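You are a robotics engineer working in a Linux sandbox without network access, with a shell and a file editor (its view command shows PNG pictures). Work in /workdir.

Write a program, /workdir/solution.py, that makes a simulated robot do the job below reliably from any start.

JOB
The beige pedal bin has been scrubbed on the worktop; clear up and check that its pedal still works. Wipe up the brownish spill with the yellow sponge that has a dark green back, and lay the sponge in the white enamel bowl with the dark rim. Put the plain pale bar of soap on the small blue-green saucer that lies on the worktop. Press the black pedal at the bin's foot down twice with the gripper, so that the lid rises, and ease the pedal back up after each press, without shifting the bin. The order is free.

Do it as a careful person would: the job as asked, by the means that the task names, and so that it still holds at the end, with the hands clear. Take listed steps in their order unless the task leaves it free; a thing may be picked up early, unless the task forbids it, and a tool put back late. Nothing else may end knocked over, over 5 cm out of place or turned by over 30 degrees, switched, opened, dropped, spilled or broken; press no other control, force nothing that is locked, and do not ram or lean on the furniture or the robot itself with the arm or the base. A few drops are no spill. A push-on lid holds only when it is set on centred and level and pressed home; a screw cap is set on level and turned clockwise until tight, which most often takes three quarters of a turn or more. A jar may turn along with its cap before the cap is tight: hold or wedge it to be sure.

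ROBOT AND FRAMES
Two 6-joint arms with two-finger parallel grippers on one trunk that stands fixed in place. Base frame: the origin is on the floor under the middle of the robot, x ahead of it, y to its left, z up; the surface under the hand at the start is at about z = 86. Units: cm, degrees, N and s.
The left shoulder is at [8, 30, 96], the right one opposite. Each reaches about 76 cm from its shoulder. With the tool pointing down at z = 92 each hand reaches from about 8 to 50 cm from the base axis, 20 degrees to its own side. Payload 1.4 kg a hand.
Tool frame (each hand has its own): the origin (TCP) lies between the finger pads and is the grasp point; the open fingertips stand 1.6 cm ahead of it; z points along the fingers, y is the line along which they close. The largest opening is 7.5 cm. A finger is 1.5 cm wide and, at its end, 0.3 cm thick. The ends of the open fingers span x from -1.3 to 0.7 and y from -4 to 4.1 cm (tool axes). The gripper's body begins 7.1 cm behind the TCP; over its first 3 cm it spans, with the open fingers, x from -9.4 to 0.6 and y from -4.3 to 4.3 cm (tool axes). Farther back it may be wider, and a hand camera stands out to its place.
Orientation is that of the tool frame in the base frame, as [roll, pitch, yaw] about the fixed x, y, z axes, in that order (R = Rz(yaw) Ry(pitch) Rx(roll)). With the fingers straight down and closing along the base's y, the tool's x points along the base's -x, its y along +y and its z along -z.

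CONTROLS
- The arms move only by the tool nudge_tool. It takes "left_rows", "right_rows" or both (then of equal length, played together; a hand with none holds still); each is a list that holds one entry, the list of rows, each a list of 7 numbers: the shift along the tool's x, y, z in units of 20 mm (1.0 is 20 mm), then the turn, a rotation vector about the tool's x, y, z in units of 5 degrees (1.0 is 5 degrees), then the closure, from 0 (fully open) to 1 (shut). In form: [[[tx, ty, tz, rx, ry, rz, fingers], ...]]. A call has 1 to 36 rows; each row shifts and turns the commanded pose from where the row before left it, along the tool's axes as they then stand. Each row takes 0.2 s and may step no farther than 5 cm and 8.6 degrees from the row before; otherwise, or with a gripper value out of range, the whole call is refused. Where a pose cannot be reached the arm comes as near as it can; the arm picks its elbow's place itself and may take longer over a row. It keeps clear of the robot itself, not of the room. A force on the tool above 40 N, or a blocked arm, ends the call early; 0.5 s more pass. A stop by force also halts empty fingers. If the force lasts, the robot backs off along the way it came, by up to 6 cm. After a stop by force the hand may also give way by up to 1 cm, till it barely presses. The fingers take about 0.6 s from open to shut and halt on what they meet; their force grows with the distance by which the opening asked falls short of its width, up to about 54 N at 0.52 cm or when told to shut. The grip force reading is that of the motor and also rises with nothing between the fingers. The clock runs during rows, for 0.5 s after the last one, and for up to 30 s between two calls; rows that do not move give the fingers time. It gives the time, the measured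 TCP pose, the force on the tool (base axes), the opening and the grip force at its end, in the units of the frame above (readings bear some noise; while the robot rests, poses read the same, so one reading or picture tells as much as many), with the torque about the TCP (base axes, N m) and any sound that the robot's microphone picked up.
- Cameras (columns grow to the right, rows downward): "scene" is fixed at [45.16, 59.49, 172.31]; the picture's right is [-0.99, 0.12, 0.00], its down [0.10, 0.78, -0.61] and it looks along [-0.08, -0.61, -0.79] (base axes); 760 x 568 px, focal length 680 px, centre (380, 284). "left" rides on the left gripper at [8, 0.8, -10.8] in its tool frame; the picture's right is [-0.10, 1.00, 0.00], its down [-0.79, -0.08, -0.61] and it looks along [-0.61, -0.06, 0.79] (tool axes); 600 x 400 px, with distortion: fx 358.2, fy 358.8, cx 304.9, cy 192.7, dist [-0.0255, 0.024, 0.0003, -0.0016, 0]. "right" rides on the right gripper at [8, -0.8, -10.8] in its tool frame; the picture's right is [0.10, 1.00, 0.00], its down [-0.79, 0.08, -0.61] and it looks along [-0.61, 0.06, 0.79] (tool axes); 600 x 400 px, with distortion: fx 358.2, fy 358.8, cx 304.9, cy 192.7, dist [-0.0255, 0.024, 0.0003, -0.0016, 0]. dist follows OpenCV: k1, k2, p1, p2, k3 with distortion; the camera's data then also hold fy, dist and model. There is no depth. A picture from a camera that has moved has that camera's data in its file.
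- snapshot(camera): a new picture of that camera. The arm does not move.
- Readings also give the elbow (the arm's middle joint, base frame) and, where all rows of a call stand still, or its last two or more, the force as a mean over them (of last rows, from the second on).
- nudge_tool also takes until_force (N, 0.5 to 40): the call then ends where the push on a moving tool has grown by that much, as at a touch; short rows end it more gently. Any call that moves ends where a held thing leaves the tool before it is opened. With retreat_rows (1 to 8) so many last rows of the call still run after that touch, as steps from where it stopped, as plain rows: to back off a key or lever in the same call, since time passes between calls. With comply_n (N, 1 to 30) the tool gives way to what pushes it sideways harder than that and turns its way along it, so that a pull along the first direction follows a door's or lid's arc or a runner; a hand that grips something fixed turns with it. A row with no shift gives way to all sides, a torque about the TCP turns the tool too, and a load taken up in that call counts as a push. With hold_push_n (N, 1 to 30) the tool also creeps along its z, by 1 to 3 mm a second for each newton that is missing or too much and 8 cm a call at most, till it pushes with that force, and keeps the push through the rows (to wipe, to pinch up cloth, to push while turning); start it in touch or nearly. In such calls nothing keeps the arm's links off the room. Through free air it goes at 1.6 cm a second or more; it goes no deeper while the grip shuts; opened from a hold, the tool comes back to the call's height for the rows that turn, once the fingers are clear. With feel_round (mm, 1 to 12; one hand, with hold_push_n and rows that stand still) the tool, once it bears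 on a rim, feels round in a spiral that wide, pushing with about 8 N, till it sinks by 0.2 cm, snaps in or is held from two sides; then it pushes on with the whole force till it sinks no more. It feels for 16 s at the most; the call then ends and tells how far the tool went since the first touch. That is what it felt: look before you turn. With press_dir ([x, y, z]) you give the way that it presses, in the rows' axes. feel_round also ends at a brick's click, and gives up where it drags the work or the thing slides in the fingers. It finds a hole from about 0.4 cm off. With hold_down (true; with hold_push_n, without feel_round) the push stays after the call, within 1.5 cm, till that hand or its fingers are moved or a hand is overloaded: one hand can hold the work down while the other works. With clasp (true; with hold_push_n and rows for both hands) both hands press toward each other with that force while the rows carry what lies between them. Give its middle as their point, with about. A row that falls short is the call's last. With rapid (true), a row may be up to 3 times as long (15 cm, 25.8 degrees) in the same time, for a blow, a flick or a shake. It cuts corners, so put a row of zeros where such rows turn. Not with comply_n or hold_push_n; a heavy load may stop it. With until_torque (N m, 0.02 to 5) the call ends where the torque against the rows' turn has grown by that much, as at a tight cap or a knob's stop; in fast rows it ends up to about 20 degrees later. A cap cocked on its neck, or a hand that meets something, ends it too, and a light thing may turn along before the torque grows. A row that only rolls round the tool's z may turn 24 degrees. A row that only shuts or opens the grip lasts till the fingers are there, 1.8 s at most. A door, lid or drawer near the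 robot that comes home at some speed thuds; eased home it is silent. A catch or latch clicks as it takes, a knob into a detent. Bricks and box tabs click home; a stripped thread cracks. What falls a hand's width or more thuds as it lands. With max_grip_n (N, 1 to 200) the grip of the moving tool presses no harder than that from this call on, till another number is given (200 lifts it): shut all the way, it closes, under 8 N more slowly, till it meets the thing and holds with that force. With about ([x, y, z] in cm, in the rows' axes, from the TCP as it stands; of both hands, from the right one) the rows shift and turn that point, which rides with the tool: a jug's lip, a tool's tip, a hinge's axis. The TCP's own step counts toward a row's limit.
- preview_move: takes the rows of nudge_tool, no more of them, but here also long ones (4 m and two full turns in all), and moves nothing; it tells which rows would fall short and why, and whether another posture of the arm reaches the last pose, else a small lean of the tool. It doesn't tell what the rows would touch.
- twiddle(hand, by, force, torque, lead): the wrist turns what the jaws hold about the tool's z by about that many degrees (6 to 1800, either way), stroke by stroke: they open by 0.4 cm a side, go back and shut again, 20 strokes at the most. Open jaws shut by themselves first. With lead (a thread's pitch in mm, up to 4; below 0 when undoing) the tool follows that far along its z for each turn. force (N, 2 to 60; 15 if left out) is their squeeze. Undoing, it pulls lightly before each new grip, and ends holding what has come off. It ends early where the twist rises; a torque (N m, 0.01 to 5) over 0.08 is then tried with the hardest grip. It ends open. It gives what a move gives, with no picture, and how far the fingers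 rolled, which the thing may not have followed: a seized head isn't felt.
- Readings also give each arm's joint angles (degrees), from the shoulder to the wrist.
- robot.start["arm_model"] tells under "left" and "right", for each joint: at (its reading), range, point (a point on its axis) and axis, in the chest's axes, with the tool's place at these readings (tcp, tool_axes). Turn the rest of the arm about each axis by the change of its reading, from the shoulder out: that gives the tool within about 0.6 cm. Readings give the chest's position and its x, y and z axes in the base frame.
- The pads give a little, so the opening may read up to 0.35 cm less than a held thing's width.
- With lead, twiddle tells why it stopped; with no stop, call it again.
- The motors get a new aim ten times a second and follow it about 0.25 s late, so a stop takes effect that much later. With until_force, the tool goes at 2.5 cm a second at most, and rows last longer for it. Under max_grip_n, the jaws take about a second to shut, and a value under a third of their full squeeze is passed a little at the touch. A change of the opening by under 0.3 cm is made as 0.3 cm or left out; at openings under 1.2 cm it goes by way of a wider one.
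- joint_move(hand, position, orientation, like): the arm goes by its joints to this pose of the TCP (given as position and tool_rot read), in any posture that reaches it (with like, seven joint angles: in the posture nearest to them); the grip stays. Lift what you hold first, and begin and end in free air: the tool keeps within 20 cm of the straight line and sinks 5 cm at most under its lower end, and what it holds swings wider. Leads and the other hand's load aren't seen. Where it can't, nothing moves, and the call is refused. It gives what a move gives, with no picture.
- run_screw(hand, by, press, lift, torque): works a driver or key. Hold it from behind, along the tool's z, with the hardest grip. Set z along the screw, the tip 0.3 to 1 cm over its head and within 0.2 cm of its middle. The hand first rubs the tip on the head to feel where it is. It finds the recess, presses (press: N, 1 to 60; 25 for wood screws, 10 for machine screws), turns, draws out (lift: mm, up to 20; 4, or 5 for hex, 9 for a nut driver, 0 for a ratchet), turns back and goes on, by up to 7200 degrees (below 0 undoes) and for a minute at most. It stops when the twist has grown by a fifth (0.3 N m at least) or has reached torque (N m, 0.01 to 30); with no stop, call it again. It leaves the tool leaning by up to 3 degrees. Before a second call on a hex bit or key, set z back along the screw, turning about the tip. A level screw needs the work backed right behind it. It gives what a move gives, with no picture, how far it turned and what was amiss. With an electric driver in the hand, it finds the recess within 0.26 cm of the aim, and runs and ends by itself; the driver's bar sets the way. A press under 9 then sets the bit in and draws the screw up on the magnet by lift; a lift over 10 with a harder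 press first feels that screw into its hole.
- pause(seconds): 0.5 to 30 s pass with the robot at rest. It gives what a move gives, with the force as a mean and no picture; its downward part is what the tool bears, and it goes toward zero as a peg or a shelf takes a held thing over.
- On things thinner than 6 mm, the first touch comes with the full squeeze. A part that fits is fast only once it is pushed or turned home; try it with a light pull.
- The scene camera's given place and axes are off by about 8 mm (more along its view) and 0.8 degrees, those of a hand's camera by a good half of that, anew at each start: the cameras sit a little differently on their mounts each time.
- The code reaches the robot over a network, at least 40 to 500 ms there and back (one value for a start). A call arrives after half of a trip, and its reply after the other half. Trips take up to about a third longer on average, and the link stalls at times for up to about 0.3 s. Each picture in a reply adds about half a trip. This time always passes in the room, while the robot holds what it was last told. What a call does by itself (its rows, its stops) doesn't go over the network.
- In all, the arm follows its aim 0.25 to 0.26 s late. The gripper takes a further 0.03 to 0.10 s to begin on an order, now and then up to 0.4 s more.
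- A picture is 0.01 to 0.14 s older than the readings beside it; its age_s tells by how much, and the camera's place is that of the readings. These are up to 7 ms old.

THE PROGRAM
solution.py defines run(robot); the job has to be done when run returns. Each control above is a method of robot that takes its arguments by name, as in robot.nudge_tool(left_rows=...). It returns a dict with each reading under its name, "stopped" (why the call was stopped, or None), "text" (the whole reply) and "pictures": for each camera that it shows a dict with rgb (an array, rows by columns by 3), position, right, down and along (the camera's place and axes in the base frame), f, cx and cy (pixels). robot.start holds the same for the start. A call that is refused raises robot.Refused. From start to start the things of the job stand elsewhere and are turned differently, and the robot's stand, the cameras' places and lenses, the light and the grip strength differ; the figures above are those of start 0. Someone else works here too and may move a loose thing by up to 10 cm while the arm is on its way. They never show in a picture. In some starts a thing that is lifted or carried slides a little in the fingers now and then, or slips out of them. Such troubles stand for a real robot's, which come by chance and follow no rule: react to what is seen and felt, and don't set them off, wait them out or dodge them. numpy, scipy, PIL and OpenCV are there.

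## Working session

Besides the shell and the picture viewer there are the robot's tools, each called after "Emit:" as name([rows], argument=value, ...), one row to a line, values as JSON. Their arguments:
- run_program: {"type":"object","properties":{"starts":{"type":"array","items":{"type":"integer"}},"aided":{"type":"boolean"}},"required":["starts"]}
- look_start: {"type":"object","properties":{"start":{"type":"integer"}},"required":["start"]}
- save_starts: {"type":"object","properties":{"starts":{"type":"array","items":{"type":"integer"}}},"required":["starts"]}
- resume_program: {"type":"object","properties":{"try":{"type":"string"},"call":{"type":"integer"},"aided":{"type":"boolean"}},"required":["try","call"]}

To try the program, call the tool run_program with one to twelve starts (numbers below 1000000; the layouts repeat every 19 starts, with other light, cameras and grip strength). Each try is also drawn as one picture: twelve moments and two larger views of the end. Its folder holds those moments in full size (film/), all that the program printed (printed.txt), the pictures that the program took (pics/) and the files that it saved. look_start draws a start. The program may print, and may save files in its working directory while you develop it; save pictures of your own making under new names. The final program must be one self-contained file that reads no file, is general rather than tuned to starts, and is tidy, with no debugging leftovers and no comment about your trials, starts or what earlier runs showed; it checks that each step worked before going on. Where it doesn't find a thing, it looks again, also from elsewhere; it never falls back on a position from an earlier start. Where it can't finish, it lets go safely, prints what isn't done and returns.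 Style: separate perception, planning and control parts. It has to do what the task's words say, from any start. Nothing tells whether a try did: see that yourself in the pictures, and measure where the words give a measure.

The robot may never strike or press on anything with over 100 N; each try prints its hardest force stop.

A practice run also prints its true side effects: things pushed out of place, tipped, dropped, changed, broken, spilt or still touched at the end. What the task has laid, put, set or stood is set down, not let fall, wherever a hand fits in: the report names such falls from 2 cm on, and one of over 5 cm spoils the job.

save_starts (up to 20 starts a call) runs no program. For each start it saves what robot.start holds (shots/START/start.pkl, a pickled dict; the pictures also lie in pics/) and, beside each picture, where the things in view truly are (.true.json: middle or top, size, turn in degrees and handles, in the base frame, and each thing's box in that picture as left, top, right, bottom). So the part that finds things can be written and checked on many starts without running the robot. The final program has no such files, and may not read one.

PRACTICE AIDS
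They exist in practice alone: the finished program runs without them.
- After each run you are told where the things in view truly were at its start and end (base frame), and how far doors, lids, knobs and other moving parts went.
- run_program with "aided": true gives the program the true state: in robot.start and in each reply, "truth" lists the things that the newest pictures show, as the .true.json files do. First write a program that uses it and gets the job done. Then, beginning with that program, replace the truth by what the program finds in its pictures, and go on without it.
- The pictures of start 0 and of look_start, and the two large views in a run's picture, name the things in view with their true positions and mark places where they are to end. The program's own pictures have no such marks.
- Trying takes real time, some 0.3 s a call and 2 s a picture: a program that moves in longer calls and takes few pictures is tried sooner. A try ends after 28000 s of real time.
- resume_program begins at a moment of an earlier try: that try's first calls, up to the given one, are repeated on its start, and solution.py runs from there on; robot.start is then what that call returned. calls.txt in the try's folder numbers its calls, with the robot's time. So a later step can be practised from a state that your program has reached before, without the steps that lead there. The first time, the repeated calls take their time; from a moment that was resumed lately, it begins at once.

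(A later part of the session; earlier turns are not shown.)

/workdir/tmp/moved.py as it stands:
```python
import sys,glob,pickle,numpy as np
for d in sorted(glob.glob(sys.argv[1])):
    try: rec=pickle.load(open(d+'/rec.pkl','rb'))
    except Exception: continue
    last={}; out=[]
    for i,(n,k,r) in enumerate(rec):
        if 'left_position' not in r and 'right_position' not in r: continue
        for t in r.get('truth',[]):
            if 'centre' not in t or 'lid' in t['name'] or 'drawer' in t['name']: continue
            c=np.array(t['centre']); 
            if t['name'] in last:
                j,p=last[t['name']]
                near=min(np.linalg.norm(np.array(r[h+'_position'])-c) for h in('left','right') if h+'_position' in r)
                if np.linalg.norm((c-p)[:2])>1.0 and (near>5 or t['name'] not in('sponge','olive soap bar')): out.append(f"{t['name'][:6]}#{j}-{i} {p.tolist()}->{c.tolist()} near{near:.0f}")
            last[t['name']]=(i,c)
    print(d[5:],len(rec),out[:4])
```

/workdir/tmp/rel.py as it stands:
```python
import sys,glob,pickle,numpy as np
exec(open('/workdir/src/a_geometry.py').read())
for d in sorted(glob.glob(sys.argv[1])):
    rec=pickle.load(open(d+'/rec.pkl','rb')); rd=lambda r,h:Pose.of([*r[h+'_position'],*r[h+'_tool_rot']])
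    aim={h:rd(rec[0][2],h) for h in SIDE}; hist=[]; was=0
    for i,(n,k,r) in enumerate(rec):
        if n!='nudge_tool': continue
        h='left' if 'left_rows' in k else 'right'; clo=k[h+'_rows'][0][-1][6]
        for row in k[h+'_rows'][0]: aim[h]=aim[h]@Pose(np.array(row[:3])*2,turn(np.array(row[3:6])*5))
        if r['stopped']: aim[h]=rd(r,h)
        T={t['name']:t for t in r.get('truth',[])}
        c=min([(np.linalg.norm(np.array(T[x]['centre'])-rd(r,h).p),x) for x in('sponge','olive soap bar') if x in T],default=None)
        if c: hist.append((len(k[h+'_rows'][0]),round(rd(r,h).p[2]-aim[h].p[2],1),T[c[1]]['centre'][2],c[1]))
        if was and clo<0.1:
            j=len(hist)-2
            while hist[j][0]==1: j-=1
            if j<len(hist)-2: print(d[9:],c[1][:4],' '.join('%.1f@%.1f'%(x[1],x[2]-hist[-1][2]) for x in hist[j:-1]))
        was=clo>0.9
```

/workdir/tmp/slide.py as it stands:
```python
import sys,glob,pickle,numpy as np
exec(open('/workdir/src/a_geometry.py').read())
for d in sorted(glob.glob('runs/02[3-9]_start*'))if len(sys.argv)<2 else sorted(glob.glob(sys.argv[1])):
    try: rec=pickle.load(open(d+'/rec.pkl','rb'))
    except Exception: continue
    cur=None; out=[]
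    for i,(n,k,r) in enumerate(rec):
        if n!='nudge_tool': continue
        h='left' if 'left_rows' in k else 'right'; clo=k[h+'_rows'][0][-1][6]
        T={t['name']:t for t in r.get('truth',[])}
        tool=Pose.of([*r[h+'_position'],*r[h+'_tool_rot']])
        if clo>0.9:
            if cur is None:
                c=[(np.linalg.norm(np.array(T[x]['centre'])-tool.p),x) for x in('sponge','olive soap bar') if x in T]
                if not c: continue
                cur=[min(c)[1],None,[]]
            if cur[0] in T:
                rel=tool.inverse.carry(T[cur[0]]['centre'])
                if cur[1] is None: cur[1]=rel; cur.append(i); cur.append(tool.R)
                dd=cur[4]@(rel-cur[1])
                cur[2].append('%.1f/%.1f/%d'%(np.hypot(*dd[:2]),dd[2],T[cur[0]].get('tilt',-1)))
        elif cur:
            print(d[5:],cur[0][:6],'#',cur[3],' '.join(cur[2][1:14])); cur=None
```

Emit:
run_program(starts=[7,10,13,22,23,16,18,19,21,25,33,36], aided=true)

```text
start 7: the program ran to its end; ended at 277 s after 166 calls; force stops 0; side effects: none; picture: runs/030_start7/film.png
truly, at the start (base frame, cm): sponge middle [40.3, -25.1, 87.6]; corn basin middle [74.0, -18.3, 88.8], turned -83.0 degrees; olive soap bar middle [39.3, 0.3, 87.7], turned -49.0 degrees; saucer middle [65.9, 3.1, 86.6], turned -107.0 degrees; pedal middle [55.0, 30.0, 89.9], turned to -0.0 degrees (shut 0.0, open 6.0); utensil drawer middle [55.4, 38.7, 70.8], slid to 0.0 (shut 0.0, open 35.1); garlic middle [55.0, -40.0, 88.1], turned -90.0 degrees; pedal bin middle [70.0, 30.0, 103.2], turned -90.0 degrees; towel drawer middle [55.5, -9.4, 70.9], slid to 0.0 (shut 0.0, open 35.1); odds drawer middle [55.5, -55.0, 70.8], slid to 0.0 (shut 0.0, open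 35.1)
truly, at the end (base frame, cm): sponge middle [73.1, -18.3, 88.5]; corn basin middle [73.1, -18.4, 88.8], turned -88.0 degrees; olive soap bar middle [66.6, 2.6, 88.8], turned -24.0 degrees; saucer middle [65.9, 3.1, 86.6], turned -107.0 degrees; pedal middle [55.0, 30.0, 89.9], turned to -0.0 degrees (shut 0.0, open 6.0); garlic middle [55.0, -40.0, 88.1], turned -90.0 degrees
truly, parts that move: pedal turns from 0 (shut) to 6 (open) degrees: -0 at the start, -0 to 6.5 on the way, -0 at the end; utensil drawer slides from 0 (shut) to 351 (open) mm: 0 at the start, 0 to 0 on the way, 0 at the end; towel drawer slides from 0 (shut) to 351 (open) mm: 0 at the start, 0 to 0 on the way, 0 at the end; odds drawer slides from 0 (shut) to 351 (open) mm: 0 at the start, 0 to 0 on the way, 0 at the end; pedal bin lid turns from 0 (shut) to 94 (open) degrees: -0 at the start, -0 to 28.3 on the way, -0 at the end
cpu 13 heard ['click', 'thud', 'click', 'thud'] []

start 10: the program ran to its end; ended at 261 s after 161 calls; force stops 0; side effects: none; picture: runs/030_start10/film.png
truly, at the start (base frame, cm): sponge middle [43.9, -23.3, 87.6]; corn basin middle [68.5, -18.3, 88.8], turned 127.0 degrees; olive soap bar middle [41.2, 4.1, 87.7], turned -165.0 degrees; saucer middle [70.4, 5.6, 86.6], turned -101.0 degrees; pedal middle [55.0, 30.0, 89.9], turned to -0.0 degrees (shut 0.0, open 6.0); utensil drawer middle [55.4, 38.7, 70.8], slid to 0.0 (shut 0.0, open 35.1); garlic middle [55.0, -40.0, 88.1], turned -90.0 degrees; pedal bin middle [70.0, 30.0, 103.2], turned -90.0 degrees; towel drawer middle [55.5, -9.4, 70.9], slid to 0.0 (shut 0.0, open 35.1); odds drawer middle [55.5, -55.0, 70.8], slid to 0.0 (shut 0.0, open 35.1)
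truly, at the end (base frame, cm): sponge middle [68.3, -17.9, 88.6]; corn basin middle [68.5, -18.3, 88.8], turned 126.0 degrees; olive soap bar middle [69.1, 6.5, 88.8], turned 159.0 degrees; saucer middle [70.4, 5.6, 86.6], turned -102.0 degrees; pedal middle [55.0, 30.0, 89.9], turned to -0.0 degrees (shut 0.0, open 6.0); garlic middle [55.0, -40.0, 88.1], turned -90.0 degrees
truly, parts that move: pedal turns from 0 (shut) to 6 (open) degrees: -0 at the start, -0 to 6.5 on the way, -0 at the end; utensil drawer slides from 0 (shut) to 351 (open) mm: 0 at the start, 0 to 0 on the way, 0 at the end; towel drawer slides from 0 (shut) to 351 (open) mm: 0 at the start, 0 to 0 on the way, 0 at the end; odds drawer slides from 0 (shut) to 351 (open) mm: 0 at the start, 0 to 0 on the way, 0 at the end; pedal bin lid turns from 0 (shut) to 94 (open) degrees: -0 at the start, -0 to 31.1 on the way, -0 at the end
cpu 13 heard ['click', 'thud', 'click', 'thud'] []

start 13: the program ran to its end; ended at 268 s after 164 calls; force stops 0; side effects: none; picture: runs/030_start13/film.png
truly, at the start (base frame, cm): sponge middle [44.3, -33.3, 87.6]; corn basin middle [72.7, -16.1, 88.8], turned -133.0 degrees; olive soap bar middle [42.0, 3.0, 87.7], turned -73.0 degrees; saucer middle [61.4, 6.6, 86.6], turned -104.0 degrees; pedal middle [55.0, 30.0, 89.9], turned to -0.0 degrees (shut 0.0, open 6.0); utensil drawer middle [55.4, 38.7, 70.8], slid to 0.0 (shut 0.0, open 35.1); garlic middle [55.0, -40.0, 88.1], turned -90.0 degrees; odds drawer middle [55.5, -55.0, 70.8], slid to 0.0 (shut 0.0, open 35.1); pedal bin middle [70.0, 30.0, 103.2], turned -90.0 degrees
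truly, at the end (base frame, cm): sponge middle [71.9, -16.0, 88.8]; corn basin middle [72.7, -16.1, 88.8], turned -133.0 degrees; olive soap bar middle [61.5, 6.3, 88.8], turned -23.0 degrees; saucer middle [61.4, 6.6, 86.6], turned -104.0 degrees; pedal middle [55.0, 30.0, 89.9], turned to -0.0 degrees (shut 0.0, open 6.0)
truly, parts that move: pedal turns from 0 (shut) to 6 (open) degrees: -0 at the start, -0 to 6.5 on the way, -0 at the end; utensil drawer slides from 0 (shut) to 351 (open) mm: 0 at the start, 0 to 0 on the way, 0 at the end; odds drawer slides from 0 (shut) to 351 (open) mm: 0 at the start, 0 to 0 on the way, 0 at the end; pedal bin lid turns from 0 (shut) to 94 (open) degrees: -0 at the start, -0 to 27.4 on the way, -0 at the end; towel drawer slides from 0 (shut) to 351 (open) mm: 0 at the start, 0 to 0 on the way, 0 at the end
cpu 13 heard ['click', 'click'] []

start 22: the program ran to its end; ended at 266 s after 162 calls; force stops 0; side effects: none; picture: runs/030_start22/film.png
truly, at the start (base frame, cm): sponge middle [38.7, -20.5, 87.6]; corn basin middle [79.0, -24.7, 88.8], turned 128.0 degrees; olive soap bar middle [47.9, -5.1, 87.7], turned -118.0 degrees; saucer middle [61.3, -4.3, 86.6], turned 86.0 degrees; pedal middle [55.0, 20.0, 89.9], turned to -0.0 degrees (shut 0.0, open 6.0); garlic middle [55.0, -50.0, 88.1], turned -90.0 degrees; towel drawer middle [55.5, -19.4, 70.9], slid to 0.0 (shut 0.0, open 35.1); utensil drawer middle [55.4, 28.7, 70.8], slid to 0.0 (shut 0.0, open 35.1); odds drawer middle [55.5, -65.0, 70.8], slid to 0.0 (shut 0.0, open 35.1)
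truly, at the end (base frame, cm): sponge middle [77.8, -24.3, 88.6]; corn basin middle [78.3, -24.4, 88.8], turned 127.0 degrees; olive soap bar middle [61.2, -4.4, 88.8], turned -155.0 degrees; saucer middle [61.3, -4.3, 86.6], turned 86.0 degrees; pedal middle [55.0, 20.0, 89.9], turned to -0.0 degrees (shut 0.0, open 6.0); garlic middle [55.0, -50.0, 88.1], turned -90.0 degrees
truly, parts that move: pedal turns from 0 (shut) to 6 (open) degrees: -0 at the start, -0 to 6.5 on the way, -0 at the end; towel drawer slides from 0 (shut) to 351 (open) mm: 0 at the start, 0 to 0 on the way, 0 at the end; utensil drawer slides from 0 (shut) to 351 (open) mm: 0 at the start, 0 to 0 on the way, 0 at the end; odds drawer slides from 0 (shut) to 351 (open) mm: 0 at the start, 0 to 0 on the way, 0 at the end; pedal bin lid turns from 0 (shut) to 94 (open) degrees: -0 at the start, -0 to 34.6 on the way, -0 at the end
cpu 12 heard ['click', 'thud', 'click', 'thud'] []

start 23: the program ran to its end; ended at 279 s after 163 calls; force stops 0; side effects: none; picture: runs/030_start23/film.png
truly, at the start (base frame, cm): sponge middle [42.6, -28.9, 87.6]; corn basin middle [65.9, -11.1, 88.8], turned 83.0 degrees; olive soap bar middle [45.6, 6.2, 87.7], turned -156.0 degrees; saucer middle [67.0, 7.0, 86.6], turned -89.0 degrees; pedal middle [55.0, 30.0, 89.9], turned to -0.0 degrees (shut 0.0, open 6.0); utensil drawer middle [55.4, 38.7, 70.8], slid to 0.0 (shut 0.0, open 35.1); garlic middle [55.0, -40.0, 88.1], turned -90.0 degrees; odds drawer middle [55.5, -55.0, 70.8], slid to 0.0 (shut 0.0, open 35.1); pedal bin middle [70.0, 30.0, 103.2], turned -90.0 degrees
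truly, at the end (base frame, cm): sponge middle [65.7, -11.1, 88.6]; corn basin middle [65.9, -11.1, 88.8], turned 83.0 degrees; olive soap bar middle [66.7, 7.0, 88.8], turned 161.0 degrees; saucer middle [67.0, 7.0, 86.6], turned -89.0 degrees; pedal middle [55.0, 30.0, 89.9], turned to -0.0 degrees (shut 0.0, open 6.0); garlic middle [55.0, -40.0, 88.1], turned -90.0 degrees
truly, parts that move: pedal turns from 0 (shut) to 6 (open) degrees: -0 at the start, -0 to 6.5 on the way, -0 at the end; utensil drawer slides from 0 (shut) to 351 (open) mm: 0 at the start, 0 to 0 on the way, 0 at the end; odds drawer slides from 0 (shut) to 351 (open) mm: 0 at the start, 0 to 0 on the way, 0 at the end; pedal bin lid turns from 0 (shut) to 94 (open) degrees: -0 at the start, -0 to 31.7 on the way, -0 at the end; towel drawer slides from 0 (shut) to 351 (open) mm: 0 at the start, 0 to 0 on the way, 0 at the end
cpu 12 heard ['click', 'thud', 'click'] []

start 16: the program ran to its end; ended at 337 s after 176 calls; force stops 0; side effects: none; picture: runs/030_start16/film.png
truly, at the start (base frame, cm): sponge middle [46.9, -32.7, 87.6]; corn basin middle [74.9, -26.8, 88.8], turned 173.0 degrees; olive soap bar middle [44.8, 6.2, 87.7], turned -90.0 degrees; saucer middle [59.5, 6.1, 86.6], turned -86.0 degrees; pedal middle [55.0, 30.0, 89.9], turned to -0.0 degrees (shut 0.0, open 6.0); utensil drawer middle [55.4, 38.7, 70.8], slid to 0.0 (shut 0.0, open 35.1); garlic middle [55.0, -40.0, 88.1], turned -90.0 degrees; odds drawer middle [55.5, -55.0, 70.8], slid to 0.0 (shut 0.0, open 35.1); pedal bin middle [70.0, 30.0, 103.2], turned -90.0 degrees
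truly, at the end (base frame, cm): sponge middle [74.3, -26.4, 88.7]; corn basin middle [74.8, -26.7, 88.8], turned 173.0 degrees; olive soap bar middle [59.3, 6.0, 88.8], turned -24.0 degrees; saucer middle [59.5, 6.1, 86.6], turned -86.0 degrees; pedal middle [55.0, 30.0, 89.9], turned to -0.0 degrees (shut 0.0, open 6.0); garlic middle [55.0, -40.0, 88.1], turned -90.0 degrees
truly, parts that move: pedal turns from 0 (shut) to 6 (open) degrees: -0 at the start, -0 to 6.5 on the way, -0 at the end; utensil drawer slides from 0 (shut) to 351 (open) mm: 0 at the start, 0 to 0 on the way, 0 at the end; odds drawer slides from 0 (shut) to 351 (open) mm: 0 at the start, 0 to 0 on the way, 0 at the end; pedal bin lid turns from 0 (shut) to 94 (open) degrees: -0 at the start, -0 to 31.1 on the way, -0 at the end; towel drawer slides from 0 (shut) to 351 (open) mm: 0 at the start, 0 to 0 on the way, 0 at the end
cpu 14 heard ['click', 'click'] ['158.9 TROUBLE the sponge slid in the fingers']

start 18: the program ran to its end; ended at 300 s after 176 calls; force stops 0; side effects: none; picture: runs/030_start18/film.png
truly, at the start (base frame, cm): sponge middle [52.0, -24.8, 87.6]; corn basin middle [72.0, -22.8, 88.8], turned 18.0 degrees; olive soap bar middle [43.6, 9.4, 87.7], turned 49.0 degrees; saucer middle [62.0, 4.5, 86.6], turned -89.0 degrees; pedal middle [55.0, 30.0, 89.9], turned to -0.0 degrees (shut 0.0, open 6.0); garlic middle [55.0, -40.0, 88.1], turned -90.0 degrees; utensil drawer middle [55.4, 38.7, 70.8], slid to 0.0 (shut 0.0, open 35.1); pedal bin middle [70.0, 30.0, 103.2], turned -90.0 degrees; towel drawer middle [55.5, -9.4, 70.9], slid to 0.0 (shut 0.0, open 35.1); odds drawer middle [55.5, -55.0, 70.8], slid to 0.0 (shut 0.0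, open 35.1)
truly, at the end (base frame, cm): sponge middle [71.6, -22.7, 88.6]; corn basin middle [71.8, -22.8, 88.8], turned 17.0 degrees; olive soap bar middle [61.8, 5.0, 88.8], turned 32.0 degrees; saucer middle [62.0, 4.5, 86.6], turned -90.0 degrees; pedal middle [55.0, 30.0, 89.9], turned to -0.0 degrees (shut 0.0, open 6.0); garlic middle [55.0, -40.0, 88.1], turned -90.0 degrees
truly, parts that move: pedal turns from 0 (shut) to 6 (open) degrees: -0 at the start, -0 to 6.5 on the way, -0 at the end; utensil drawer slides from 0 (shut) to 351 (open) mm: 0 at the start, 0 to 0 on the way, 0 at the end; towel drawer slides from 0 (shut) to 351 (open) mm: 0 at the start, 0 to 0 on the way, 0 at the end; odds drawer slides from 0 (shut) to 351 (open) mm: 0 at the start, 0 to 0 on the way, 0 at the end; pedal bin lid turns from 0 (shut) to 94 (open) degrees: -0 at the start, -0 to 27.6 on the way, -0 at the end
cpu 15 heard ['click', 'thud', 'click', 'thud'] [" 45.6 TROUBLE the soap isn't where it was"]

start 19: the program ran to its end; ended at 261 s after 156 calls; force stops 0; side effects: none; picture: runs/030_start19/film.png
truly, at the start (base frame, cm): sponge middle [39.4, -17.9, 87.6]; corn basin middle [68.3, -24.9, 88.8], turned -4.0 degrees; olive soap bar middle [34.8, 9.3, 87.7], turned 176.0 degrees; saucer middle [57.6, 2.6, 86.6], turned 4.0 degrees; pedal middle [50.0, 30.0, 89.9], turned to -0.0 degrees (shut 0.0, open 6.0); garlic middle [50.0, -40.0, 88.1], turned -90.0 degrees; utensil drawer middle [50.4, 38.7, 70.8], slid to 0.0 (shut 0.0, open 35.1); towel drawer middle [50.5, -9.4, 70.9], slid to 0.0 (shut 0.0, open 35.1); pedal bin middle [65.0, 30.0, 103.2], turned -90.0 degrees
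truly, at the end (base frame, cm): sponge middle [68.4, -24.7, 88.6]; corn basin middle [68.3, -24.9, 88.8], turned -4.0 degrees; olive soap bar middle [57.3, 3.1, 88.8], turned 153.0 degrees; saucer middle [57.6, 2.6, 86.6], turned 4.0 degrees; pedal middle [50.0, 30.0, 89.9], turned to -0.0 degrees (shut 0.0, open 6.0); garlic middle [50.0, -40.0, 88.1], turned -90.0 degrees
truly, parts that move: pedal turns from 0 (shut) to 6 (open) degrees: -0 at the start, -0 to 6.5 on the way, -0 at the end; utensil drawer slides from 0 (shut) to 351 (open) mm: 0 at the start, 0 to 0 on the way, 0 at the end; towel drawer slides from 0 (shut) to 351 (open) mm: 0 at the start, 0 to 0 on the way, 0 at the end; pedal bin lid turns from 0 (shut) to 94 (open) degrees: -0 at the start, -0 to 32.9 on the way, 32.9 at the end; odds drawer slides from 0 (shut) to 351 (open) mm: 0 at the start, 0 to 0 on the way, 0 at the end
cpu 12 heard ['click', 'click', 'thud'] []

start 21: the program ran to its end; ended at 325 s after 160 calls; force stops 0; side effects: none; picture: runs/030_start21/film.png
truly, at the start (base frame, cm): sponge middle [45.7, -22.1, 87.6]; corn basin middle [79.0, -17.4, 88.8], turned 89.0 degrees; olive soap bar middle [50.4, 8.1, 87.7], turned -119.0 degrees; saucer middle [65.4, 3.5, 86.6], turned 79.0 degrees; pedal middle [55.0, 30.0, 89.9], turned to -0.0 degrees (shut 0.0, open 6.0); garlic middle [55.0, -40.0, 88.1], turned -90.0 degrees; towel drawer middle [55.5, -9.4, 70.9], slid to 0.0 (shut 0.0, open 35.1); odds drawer middle [55.5, -55.0, 70.8], slid to 0.0 (shut 0.0, open 35.1); utensil drawer middle [55.4, 38.7, 70.8], slid to 0.0 (shut 0.0, open 35.1)
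truly, at the end (base frame, cm): sponge middle [77.7, -17.5, 88.9]; corn basin middle [78.9, -17.4, 88.8], turned 89.0 degrees; olive soap bar middle [65.4, 4.0, 88.8], turned -150.0 degrees; saucer middle [65.4, 3.5, 86.6], turned 79.0 degrees; pedal middle [55.0, 30.0, 89.9], turned to -0.0 degrees (shut 0.0, open 6.0); garlic middle [55.0, -40.0, 88.1], turned -90.0 degrees
truly, parts that move: pedal turns from 0 (shut) to 6 (open) degrees: -0 at the start, -0 to 6.5 on the way, -0 at the end; towel drawer slides from 0 (shut) to 351 (open) mm: 0 at the start, 0 to 0 on the way, 0 at the end; odds drawer slides from 0 (shut) to 351 (open) mm: 0 at the start, 0 to 0 on the way, 0 at the end; utensil drawer slides from 0 (shut) to 351 (open) mm: 0 at the start, 0 to 0 on the way, 0 at the end; pedal bin lid turns from 0 (shut) to 94 (open) degrees: -0 at the start, -0 to 31.8 on the way, -0 at the end
cpu 13 heard ['click', 'thud', 'click', 'thud'] []

start 25: the program ran to its end; ended at 252 s after 158 calls; force stops 0; side effects: none; picture: runs/030_start25/film.png
truly, at the start (base frame, cm): sponge middle [39.3, -3.2, 87.6]; corn basin middle [64.9, -11.2, 88.8], turned -9.0 degrees; olive soap bar middle [46.0, 19.2, 87.7], turned 97.0 degrees; saucer middle [73.7, 18.5, 86.6], turned -150.0 degrees; pedal middle [50.0, 45.0, 89.9], turned to -0.0 degrees (shut 0.0, open 6.0); garlic middle [50.0, -25.0, 88.1], turned -90.0 degrees; pedal bin middle [65.0, 45.0, 103.2], turned -90.0 degrees; utensil drawer middle [50.4, 53.7, 70.8], slid to 0.0 (shut 0.0, open 35.1); filter jug middle [73.0, -58.9, 98.3], turned -90.0 degrees; pedal bin lid middle [64.9, 45.0, 122.3], turned to -0.0 degrees (shut 0.0, open 94.0)
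truly, at the end (base frame, cm): sponge middle [64.5, -11.9, 88.7]; corn basin middle [64.9, -11.2, 88.8], turned -9.0 degrees; olive soap bar middle [73.2, 18.8, 88.8], turned 170.0 degrees; saucer middle [73.7, 18.5, 86.6], turned -150.0 degrees; pedal middle [50.0, 45.0, 89.9], turned to -0.0 degrees (shut 0.0, open 6.0)
truly, parts that move: pedal turns from 0 (shut) to 6 (open) degrees: -0 at the start, -0 to 6.5 on the way, -0 at the end; utensil drawer slides from 0 (shut) to 351 (open) mm: 0 at the start, 0 to 0 on the way, 0 at the end; pedal bin lid turns from 0 (shut) to 94 (open) degrees: -0 at the start, -0 to 28.7 on the way, 25.4 at the end; towel drawer slides from 0 (shut) to 351 (open) mm: 0 at the start, 0 to 0 on the way, 0 at the end; odds drawer slides from 0 (shut) to 351 (open) mm: 0 at the start, 0 to 0 on the way, 0 at the end
cpu 11 heard ['click', 'click', 'thud'] []

start 33: the program ran to its end; ended at 257 s after 156 calls; force stops 0; side effects: none; picture: runs/030_start33/film.png
truly, at the start (base frame, cm): sponge middle [42.3, -2.9, 87.6]; corn basin middle [70.2, -7.4, 88.8], turned 6.0 degrees; olive soap bar middle [46.9, 23.5, 87.7], turned 161.0 degrees; saucer middle [78.1, 24.5, 86.6], turned -49.0 degrees; pedal middle [55.0, 50.0, 89.9], turned to -0.0 degrees (shut 0.0, open 6.0); garlic middle [55.0, -20.0, 88.1], turned -90.0 degrees; odds drawer middle [55.5, -35.0, 70.8], slid to 0.0 (shut 0.0, open 35.1); towel drawer middle [55.5, 10.6, 70.9], slid to 0.0 (shut 0.0, open 35.1); pedal bin middle [70.0, 50.0, 103.2], turned -90.0 degrees; utensil drawer middle [55.4, 58.7, 70.8], slid to 0.0 (shut 0.0, open 35.1); amber glass coaster middle [83.0, -40.5, 87.2], turned -90.0 degrees
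truly, at the end (base frame, cm): sponge middle [69.3, -8.1, 88.8]; corn basin middle [70.1, -7.5, 88.8], turned 6.0 degrees; olive soap bar middle [77.1, 24.3, 88.8], turned 175.0 degrees; saucer middle [78.1, 24.5, 86.6], turned -49.0 degrees; pedal middle [55.0, 50.0, 89.9], turned to -0.0 degrees (shut 0.0, open 6.0)
truly, parts that move: pedal turns from 0 (shut) to 6 (open) degrees: -0 at the start, -0 to 6.5 on the way, -0 at the end; odds drawer slides from 0 (shut) to 351 (open) mm: 0 at the start, 0 to 0 on the way, 0 at the end; towel drawer slides from 0 (shut) to 351 (open) mm: 0 at the start, 0 to 0 on the way, 0 at the end; utensil drawer slides from 0 (shut) to 351 (open) mm: 0 at the start, 0 to 0 on the way, 0 at the end; pedal bin lid turns from 0 (shut) to 94 (open) degrees: -0 at the start, -0 to 34.3 on the way, -0 at the end
The pedal went down to its stop, but the lid wasn't seen to rise.
The pedal went down to its stop, but the lid wasn't seen to rise.
cpu 11 heard ['click', 'thud', 'click'] []

start 36: the program ran to its end; ended at 280 s after 159 calls; force stops 0; side effects: none; picture: runs/030_start36/film.png
truly, at the start (base frame, cm): sponge middle [49.9, -28.5, 87.6]; corn basin middle [69.3, -27.2, 88.8], turned -74.0 degrees; olive soap bar middle [50.8, 4.5, 87.7], turned -5.0 degrees; saucer middle [67.4, 4.1, 86.6], turned 171.0 degrees; pedal middle [55.0, 30.0, 89.9], turned to -0.0 degrees (shut 0.0, open 6.0); utensil drawer middle [55.4, 38.7, 70.8], slid to 0.0 (shut 0.0, open 35.1); garlic middle [55.0, -40.0, 88.1], turned -90.0 degrees; odds drawer middle [55.5, -55.0, 70.8], slid to 0.0 (shut 0.0, open 35.1); pedal bin middle [70.0, 30.0, 103.2], turned -90.0 degrees
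truly, at the end (base frame, cm): sponge middle [69.0, -27.1, 88.6]; corn basin middle [69.3, -27.2, 88.8], turned -74.0 degrees; olive soap bar middle [67.6, 4.3, 88.8], turned -24.0 degrees; saucer middle [67.4, 4.1, 86.6], turned 171.0 degrees; pedal middle [55.0, 30.0, 89.9], turned to -0.0 degrees (shut 0.0, open 6.0); garlic middle [55.0, -40.0, 88.1], turned -90.0 degrees
truly, parts that move: pedal turns from 0 (shut) to 6 (open) degrees: -0 at the start, -0 to 6.5 on the way, -0 at the end; utensil drawer slides from 0 (shut) to 351 (open) mm: 0 at the start, 0 to 0 on the way, 0 at the end; odds drawer slides from 0 (shut) to 351 (open) mm: 0 at the start, 0 to 0 on the way, 0 at the end; pedal bin lid turns from 0 (shut) to 94 (open) degrees: -0 at the start, -0 to 33.7 on the way, -0 at the end; towel drawer slides from 0 (shut) to 351 (open) mm: 0 at the start, 0 to 0 on the way, 0 at the end
cpu 12 heard ['click', 'click'] []
```

```bash
cd /workdir && cp -r src tmp/src_v3 && export OMP_NUM_THREADS=1 && python3 tmp/ends.py 'runs/030_*' && python3 tmp/slide.py 'runs/030_*'; python3 tmp/moved.py 'runs/030_*'; python3 tmp/rel.py 'runs/030_*'; for d in runs/030_*; do echo $d; grep -h -E 'TROUBLE|VACANT|find_spills|leftovers|lid_dark|locate_load slide [1-9]|locate_load slide 0.[1-9]' $d/log.txt | cut -c1-120 | tr '\n' ';'; echo; done
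```

```text
030_start10 olive  # 31 0.2/0.0/3 0.5/-0.1/2 0.5/-0.2/1 0.5/-0.2/3 0.5/-0.3/4 0.5/-0.2/4 0.6/-0.3/4 0.5/-0.2/5
030_start10 sponge # 57 0.1/-0.1/-1 0.4/-0.2/-1 0.4/-0.2/-1 0.3/-0.1/-1 0.3/-0.2/-1 0.3/-0.2/-1 0.4/-0.1/-1 0.4/0.1/-1 0.5/0.3/-1 1.0/0.1/-1 0.9/0.2/-1 0.4/0.1/-1 0.4/0.1/-1
030_start10 sponge # 86 0.1/-0.2/-1 0.7/-0.2/-1 0.7/-0.1/-1 0.8/-0.1/-1 0.7/-0.2/-1 0.8/-0.2/-1 0.7/-0.2/-1 0.7/-0.1/-1
030_start13 olive  # 37 0.1/-0.1/3 0.5/-0.2/1 0.4/-0.2/1 0.4/-0.3/1 0.4/-0.3/0 0.4/-0.2/1 0.4/-0.2/2 0.4/-0.2/2
030_start13 sponge # 63 0.1/-0.1/-1 0.1/-0.1/-1 0.1/-0.1/-1 0.2/-0.1/-1 0.2/-0.2/-1 0.2/-0.1/-1 0.2/0.0/-1 0.1/0.2/-1 0.2/0.2/-1 0.1/0.2/-1 0.5/0.3/-1 0.5/0.5/-1 0.5/0.4/-1
030_start13 sponge # 91 0.2/-0.2/-1 0.1/-0.1/-1 0.0/-0.2/-1 0.0/-0.2/-1 0.0/-0.3/-1 0.1/-0.2/-1 0.0/-0.2/-1
030_start16 olive  # 29 0.2/-0.0/2 0.1/-0.1/1 0.1/-0.1/1 0.1/-0.1/1 0.1/-0.1/0 0.0/-0.2/0 0.1/-0.0/1
030_start16 sponge # 54 0.1/-0.1/-1 0.3/-0.1/-1 0.3/-0.1/-1 0.3/-0.1/-1 0.4/-0.1/-1 0.4/-0.1/-1 0.3/0.0/-1 0.3/0.2/-1 0.8/0.1/-1 0.7/0.2/-1 0.3/0.1/-1 0.3/0.1/-1 0.2/0.1/-1
030_start16 sponge # 82 0.1/-0.2/-1 0.2/-0.1/-1 0.1/-0.0/-1 0.2/-0.1/-1 0.2/-0.0/-1 0.2/-0.1/-1 0.1/-0.0/-1
030_start16 sponge # 102 0.0/-0.2/-1 0.4/-0.2/-1 0.5/-0.3/-1 0.5/-0.2/-1 0.5/-0.3/-1 0.5/-0.3/-1 0.5/-0.2/-1 0.6/-0.2/-1
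030_start18 olive  # 47 0.1/-0.1/2 1.0/-0.1/2 1.0/-0.2/1 0.9/-0.2/4 0.9/-0.3/4 0.9/-0.3/4 0.9/-0.3/5
030_start18 sponge # 71 0.2/-0.2/-1 0.4/-0.3/-1 0.2/-0.3/-1 0.3/-0.4/-1 0.3/-0.3/-1 0.3/-0.3/-1 0.3/-0.2/-1 0.3/0.0/-1 0.2/0.1/-1 1.0/0.1/-1 0.9/0.1/-1 0.4/0.2/-1 0.5/0.2/-1
030_start18 sponge # 100 0.1/-0.2/-1 0.7/-0.1/-1 0.8/-0.2/-1 0.9/-0.2/-1 0.9/-0.2/-1 0.9/-0.3/-1 0.9/-0.2/-1 0.9/-0.1/-1 0.9/0.0/-1 1.0/0.1/-1 1.0/0.2/-1 1.0/0.4/-1
030_start19 olive  # 29 0.1/-0.1/2 0.2/-0.0/1 0.3/-0.0/1 0.3/-0.0/1 0.3/-0.0/0 0.3/-0.1/1 0.3/-0.0/0 0.3/0.0/1
030_start19 sponge # 55 0.1/-0.1/-1 0.1/-0.2/-1 0.2/-0.2/-1 0.2/-0.2/-1 0.2/-0.2/-1 0.2/-0.1/-1 0.1/-0.1/-1 0.1/0.0/-1 0.2/0.2/-1 0.5/0.2/-1 0.3/0.3/-1 0.4/0.3/-1 0.4/0.4/-1
030_start19 sponge # 84 0.1/-0.1/-1 0.5/-0.0/-1 0.5/-0.1/-1 0.6/-0.1/-1 0.6/-0.1/-1 0.6/-0.1/-1 0.6/-0.1/-1
030_start21 olive  # 28 0.2/-0.2/2 0.5/0.0/1 0.5/0.0/1 0.5/-0.0/3 0.5/0.0/4 0.5/-0.0/4 0.5/-0.0/4 0.4/0.0/5
030_start21 sponge # 58 0.1/-0.1/-1 0.1/-0.1/-1 0.2/-0.1/-1 0.1/-0.1/-1 0.1/-0.1/-1 0.1/-0.0/-1 0.1/0.0/-1 0.1/0.2/-1 0.2/0.2/-1 0.2/0.2/-1 0.5/0.3/-1 0.5/0.4/-1 0.6/0.3/-1
030_start21 sponge # 86 0.1/-0.1/-1 0.5/-0.1/-1 0.4/-0.1/-1 0.4/-0.1/-1 0.5/-0.2/-1 0.2/-0.1/-1 0.4/-0.1/-1 0.4/-0.1/-1 0.4/-0.1/-1 0.3/-0.1/-1
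030_start22 olive  # 28 0.2/-0.2/3 0.4/-0.1/1 0.4/-0.1/2 0.4/-0.2/1 0.4/-0.2/1 0.4/-0.2/1 0.3/-0.2/1 0.4/-0.1/1
030_start22 sponge # 53 0.1/-0.2/-1 0.5/-0.1/-1 0.5/-0.0/-1 0.5/-0.0/-1 0.5/-0.1/-1 0.5/-0.0/-1 0.5/0.1/-1 0.4/0.1/-1 1.1/0.3/-1 0.9/0.3/-1 0.5/0.3/-1 0.6/0.3/-1 0.6/0.3/-1
030_start22 sponge # 82 0.2/-0.1/-1 0.2/-0.3/-1 0.3/-0.3/-1 0.3/-0.4/-1 0.3/-0.3/-1 0.4/-0.3/-1 0.3/-0.3/-1 0.4/-0.2/-1 0.3/-0.3/-1
030_start23 olive  # 29 0.2/-0.1/3 0.3/-0.1/2 0.3/-0.2/1 0.3/-0.2/4 0.3/-0.2/5 0.3/-0.3/5 0.3/-0.2/5 0.3/-0.2/5
030_start23 sponge # 55 0.1/-0.1/-1 0.3/-0.1/-1 0.3/-0.1/-1 0.3/-0.1/-1 0.3/-0.1/-1 0.3/-0.2/-1 0.3/-0.0/-1 0.3/0.2/-1 0.3/0.3/-1 0.8/0.2/-1 0.7/0.2/-1 0.3/0.3/-1 0.2/0.4/-1
030_start23 sponge # 84 0.0/-0.2/-1 0.2/-0.1/-1 0.2/-0.2/-1 0.2/-0.2/-1 0.2/-0.2/-1 0.2/-0.1/-1 0.2/-0.2/-1 0.3/-0.2/-1 0.3/-0.2/-1 0.2/-0.2/-1
030_start25 olive  # 31 0.1/-0.1/2 0.2/-0.7/1 0.3/-0.7/1 0.3/-0.7/3 0.3/-0.7/4 0.2/-0.7/4 0.3/-0.6/4
030_start25 sponge # 55 0.1/0.1/-1 0.3/-0.1/-1 0.4/-0.0/-1 0.3/-0.0/-1 0.3/0.0/-1 0.3/0.0/-1 0.3/0.1/-1 0.3/0.1/-1 0.3/0.2/-1 0.4/0.4/-1 0.6/0.4/-1 0.5/0.5/-1 0.5/0.4/-1
030_start25 sponge # 86 0.1/-0.2/-1 0.8/0.2/-1 0.8/0.1/-1 0.8/0.1/-1 0.8/0.1/-1 0.7/0.2/-1 0.8/0.2/-1
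030_start33 olive  # 29 0.3/-0.0/3 0.2/-0.3/5 0.2/-0.3/5 0.2/-0.3/7 0.2/-0.4/7 0.3/-0.3/7 0.3/-0.4/7 0.2/-0.3/9
030_start33 sponge # 54 0.1/-0.1/-1 0.6/-0.0/-1 0.5/0.1/-1 0.5/0.1/-1 0.5/0.0/-1 0.6/0.1/-1 0.5/0.3/-1 0.5/0.4/-1 0.6/0.5/-1 1.0/0.7/-1 1.0/0.8/-1 0.4/0.5/-1 0.4/0.5/-1
030_start33 sponge # 84 0.1/-0.1/-1 0.5/1.2/-1 0.4/1.2/-1 0.4/1.2/-1 0.4/1.2/-1 0.4/1.2/-1 0.5/1.2/-1 0.5/1.3/-1 0.5/1.3/-1
030_start36 olive  # 29 0.0/-0.1/2 0.5/-0.2/2 0.5/-0.3/1 0.6/-0.3/4 0.6/-0.3/4 0.6/-0.3/4 0.5/-0.2/4 0.6/-0.3/6
030_start36 sponge # 55 0.1/-0.2/-1 0.2/-0.2/-1 0.2/-0.2/-1 0.2/-0.2/-1 0.2/-0.2/-1 0.1/-0.2/-1 0.1/-0.1/-1 0.1/0.1/-1 0.4/0.2/-1 0.3/0.2/-1 0.5/0.2/-1 0.6/0.2/-1 0.6/0.2/-1
030_start36 sponge # 83 0.2/-0.1/-1 0.5/-0.2/-1 0.5/-0.1/-1 0.6/-0.2/-1 0.6/-0.2/-1 0.6/-0.1/-1 0.5/-0.1/-1 0.5/-0.1/-1
030_start7 olive  # 32 0.1/-0.3/1 0.3/-0.6/8 0.2/-0.6/7 0.2/-0.6/10 0.2/-0.7/11 0.2/-0.6/12 0.2/-0.6/13 0.3/-0.6/14
030_start7 sponge # 58 0.1/-0.1/-1 0.3/-0.2/-1 0.3/-0.2/-1 0.3/-0.1/-1 0.3/-0.1/-1 0.3/-0.2/-1 0.3/-0.1/-1 0.3/0.2/-1 0.7/0.1/-1 0.7/0.1/-1 0.2/0.2/-1 0.3/0.3/-1 0.3/0.2/-1
030_start7 sponge # 86 0.1/-0.1/-1 0.5/-0.1/-1 0.5/-0.2/-1 0.4/-0.2/-1 0.5/-0.2/-1 0.3/-0.3/-1 0.5/-0.2/-1 0.5/-0.2/-1 0.5/-0.1/-1 0.5/-0.2/-1 0.5/-0.1/-1 0.5/0.1/-1
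030_start10 162 []
030_start13 165 ['olive #22-24 [42.0, 3.0, 87.7]->[47.5, 5.1, 87.7] near9']
030_start16 177 []
030_start18 177 ['olive #21-22 [43.6, 9.4, 87.7]->[41.2, 1.2, 87.7] near11']
030_start19 157 []
030_start21 161 []
030_start22 163 []
030_start23 164 []
030_start25 159 []
030_start33 157 []
030_start36 160 []
030_start7 167 ['olive #21-22 [39.3, 0.3, 87.7]->[42.6, 6.2, 87.7] near11']
start10 oliv -1.3@1.2 -0.6@1.3 -0.5@1.0 -0.5@0.5 -0.0@0.5
start10 spon 1.9@0.0 1.6@0.0
start10 spon 0.1@1.2 0.8@1.3 0.4@0.5 0.6@0.2 0.8@-0.1
start13 oliv -0.4@1.3 -1.0@0.1 -0.6@0.1 -0.1@0.1 0.4@0.1
start13 spon 1.4@0.0 1.1@0.0
start13 spon 0.0@2.7 0.9@3.0 0.8@2.5 0.9@2.1
start16 oliv -0.6@0.8 -0.3@0.6 -0.3@0.0 0.1@0.1
start16 spon 1.3@0.0 1.0@0.0
start16 spon -0.3@2.3 0.1@2.2 0.3@1.9 0.3@1.5
start16 spon 0.2@2.0 0.6@1.9 0.5@1.3 0.5@0.9 0.9@0.8
start18 oliv -1.1@1.4 -0.6@1.3 -0.7@0.7 -0.5@0.4
start18 spon 1.7@0.0 1.4@0.0
start18 spon 0.7@2.2 0.5@1.5 0.4@0.8 0.5@0.6 0.4@0.0 0.5@-0.2 0.9@-0.3 1.3@-0.3 1.6@-0.3
start19 oliv -0.4@1.2 -0.2@0.9 -0.3@0.3 -0.0@0.1 0.5@0.1
start19 spon 1.4@0.0 1.1@0.0
start19 spon 0.2@1.3 0.7@1.4 0.7@0.8 0.8@0.5
start21 oliv -1.0@1.4 -0.5@1.5 -0.4@1.0 -0.5@0.4 -0.2@0.3
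start21 spon 1.3@0.0 1.0@0.0
start21 spon 0.6@3.8 0.7@3.4 0.9@3.1 0.9@2.6 1.0@2.2 1.2@1.9 1.5@1.8
start22 oliv -0.8@1.2 -0.2@1.3 -0.3@0.7 -0.4@0.1 0.1@0.1
start22 spon 1.2@0.0 0.9@0.0
start22 spon 0.5@2.4 0.7@2.2 1.0@1.9 1.1@1.6 1.3@1.4 1.6@1.2
start23 oliv -0.8@1.7 -0.6@1.4 -0.5@1.0 -0.3@0.7 -0.2@0.4
start23 spon 1.6@0.0 1.3@0.0
start23 spon 0.2@2.6 0.6@2.5 0.9@2.3 0.6@1.5 0.7@1.1 0.7@0.5 0.8@0.2
start25 oliv -1.2@1.2 -0.6@1.4 -0.4@1.1 -0.6@0.4
start25 spon 1.1@0.0 0.8@0.0
start25 spon 0.3@0.9 0.9@0.9 0.9@0.5 0.9@0.1
start33 oliv -1.0@2.1 -1.1@1.4 -1.4@0.7 -0.9@0.6 -0.4@0.7
start33 spon 1.8@0.0 1.5@0.0
start33 spon 0.3@2.2 0.5@1.9 0.8@1.7 1.1@1.5 1.3@1.3 1.6@1.1
start36 oliv -0.9@1.3 -0.8@0.9 -0.7@0.5 -0.4@0.4 0.2@0.4
start36 spon 1.3@0.0 1.0@0.0
start36 spon 0.2@1.0 0.9@1.1 0.9@0.7 1.1@0.4 1.4@0.2
start7 oliv -0.8@1.2 -0.5@1.0 -0.2@0.8 0.3@0.8 0.8@0.8
start7 spon 1.3@0.0 1.0@0.0
start7 spon 0.5@2.7 0.8@2.5 0.2@1.4 -0.1@0.6 0.1@0.3 0.5@0.3 0.7@0.0 0.9@-0.2 1.3@-0.2
runs/030_start10
 34.9 find_spills [([48.8, -7.0], 49.875)];122.6 leftovers => (False, np.float64(0.7919799498746867));169.8 lid_darkness => 0.0;179.8 lid_darkness => 1.0;215.6 lid_darkness => 0.0;226.5 lid_darkness => 1.0;
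runs/030_start13
 35.3 find_spills [([49.6, -6.5], 50.5625)]; 49.3 VACANT soap;129.2 leftovers => (False, np.float64(0.8899876390605687));143.1 locate_load slide 1.2;176.8 lid_darkness => 0.0;187.4 lid_darkness => 1.0;223.7 lid_darkness => 0.0;234.2 lid_darkness => 1.0;
runs/030_start16
 39.8 find_spills [([49.8, -7.2], 47.6875)];142.4 leftovers => (False, np.float64(0.8951507208387942));158.9 locate_load slide 1.8;158.9 TROUBLE the sponge slid in the fingers;232.0 lid_darkness => 0.0;243.9 lid_darkness => 1.0;284.0 lid_darkness => 0.0;295.8 lid_darkness => 1.0;
runs/030_start18
 36.1 find_spills [([49.6, -7.1], 57.5)]; 45.6 VACANT soap; 45.6 TROUBLE the soap isn't where it was;154.5 leftovers => (False, np.float64(0.9021739130434783));208.7 lid_darkness => 0.0;218.8 lid_darkness => 1.0;254.5 lid_darkness => 0.0;265.1 lid_darkness => 1.0;
runs/030_start19
 35.4 find_spills [([45.3, -6.6], 54.875)];122.6 leftovers => (False, np.float64(0.9179954441913439));170.6 lid_darkness => 0.0;180.2 lid_darkness => 1.0;217.2 lid_darkness => 0.0;226.7 lid_darkness => 1.0;
runs/030_start21
 42.3 find_spills [([50.3, -6.9], 49.125)];155.2 leftovers => (False, np.float64(0.8829516539440203));218.4 lid_darkness => 0.0;230.9 lid_darkness => 1.0;272.3 lid_darkness => 0.0;284.8 lid_darkness => 1.0;
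runs/030_start22
 36.2 find_spills [([48.9, -17.9], 42.75)];112.3 leftovers => (False, np.float64(0.347953216374269));112.3 leftovers => (False, np.float64(0.7923976608187134));165.9 lid_darkness => 0.0;177.0 lid_darkness => 1.0;214.7 lid_darkness => 0.0;225.9 lid_darkness => 1.0;
runs/030_start23
 35.8 find_spills [([49.7, -7.4], 50.625)];126.1 leftovers => (False, np.float64(0.7901234567901234));139.7 locate_load slide 1.2;182.5 lid_darkness => 0.0;192.3 lid_darkness => 1.0;230.8 lid_darkness => 0.0;240.7 lid_darkness => 1.0;
runs/030_start25
 34.2 find_spills [([44.9, 8.1], 57.0625)];113.9 leftovers => (False, np.float64(0.8948521358159912));164.3 lid_darkness => 0.0;174.5 lid_darkness => 0.9509548544883728;211.1 lid_darkness => 0.0;219.8 lid_darkness => 0.9496527910232544;
runs/030_start33
 34.5 find_spills [([49.8, 13.2], 56.875)];112.5 leftovers => (False, np.float64(0.9175824175824175));133.5 locate_load slide 1.1;166.0 lid_darkness => 0.0;176.8 lid_darkness => 0.0;212.5 lid_darkness => 0.0;223.4 lid_darkness => 0.0;
runs/030_start36
 36.7 find_spills [([49.1, -7.4], 51.6875)];126.8 leftovers => (False, np.float64(0.9008464328899637));181.2 lid_darkness => 0.0;192.5 lid_darkness => 1.0;230.9 lid_darkness => 0.0;241.8 lid_darkness => 1.0;
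runs/030_start7
 35.1 find_spills [([49.6, -7.3], 47.125)]; 45.5 VACANT soap;125.1 leftovers => (False, np.float64(0.883289124668435));139.1 locate_load slide 0.8;181.3 lid_darkness => 0.0;191.4 lid_darkness => 1.0;229.0 lid_darkness => 0.0;238.3 lid_darkness => 1.0;
```

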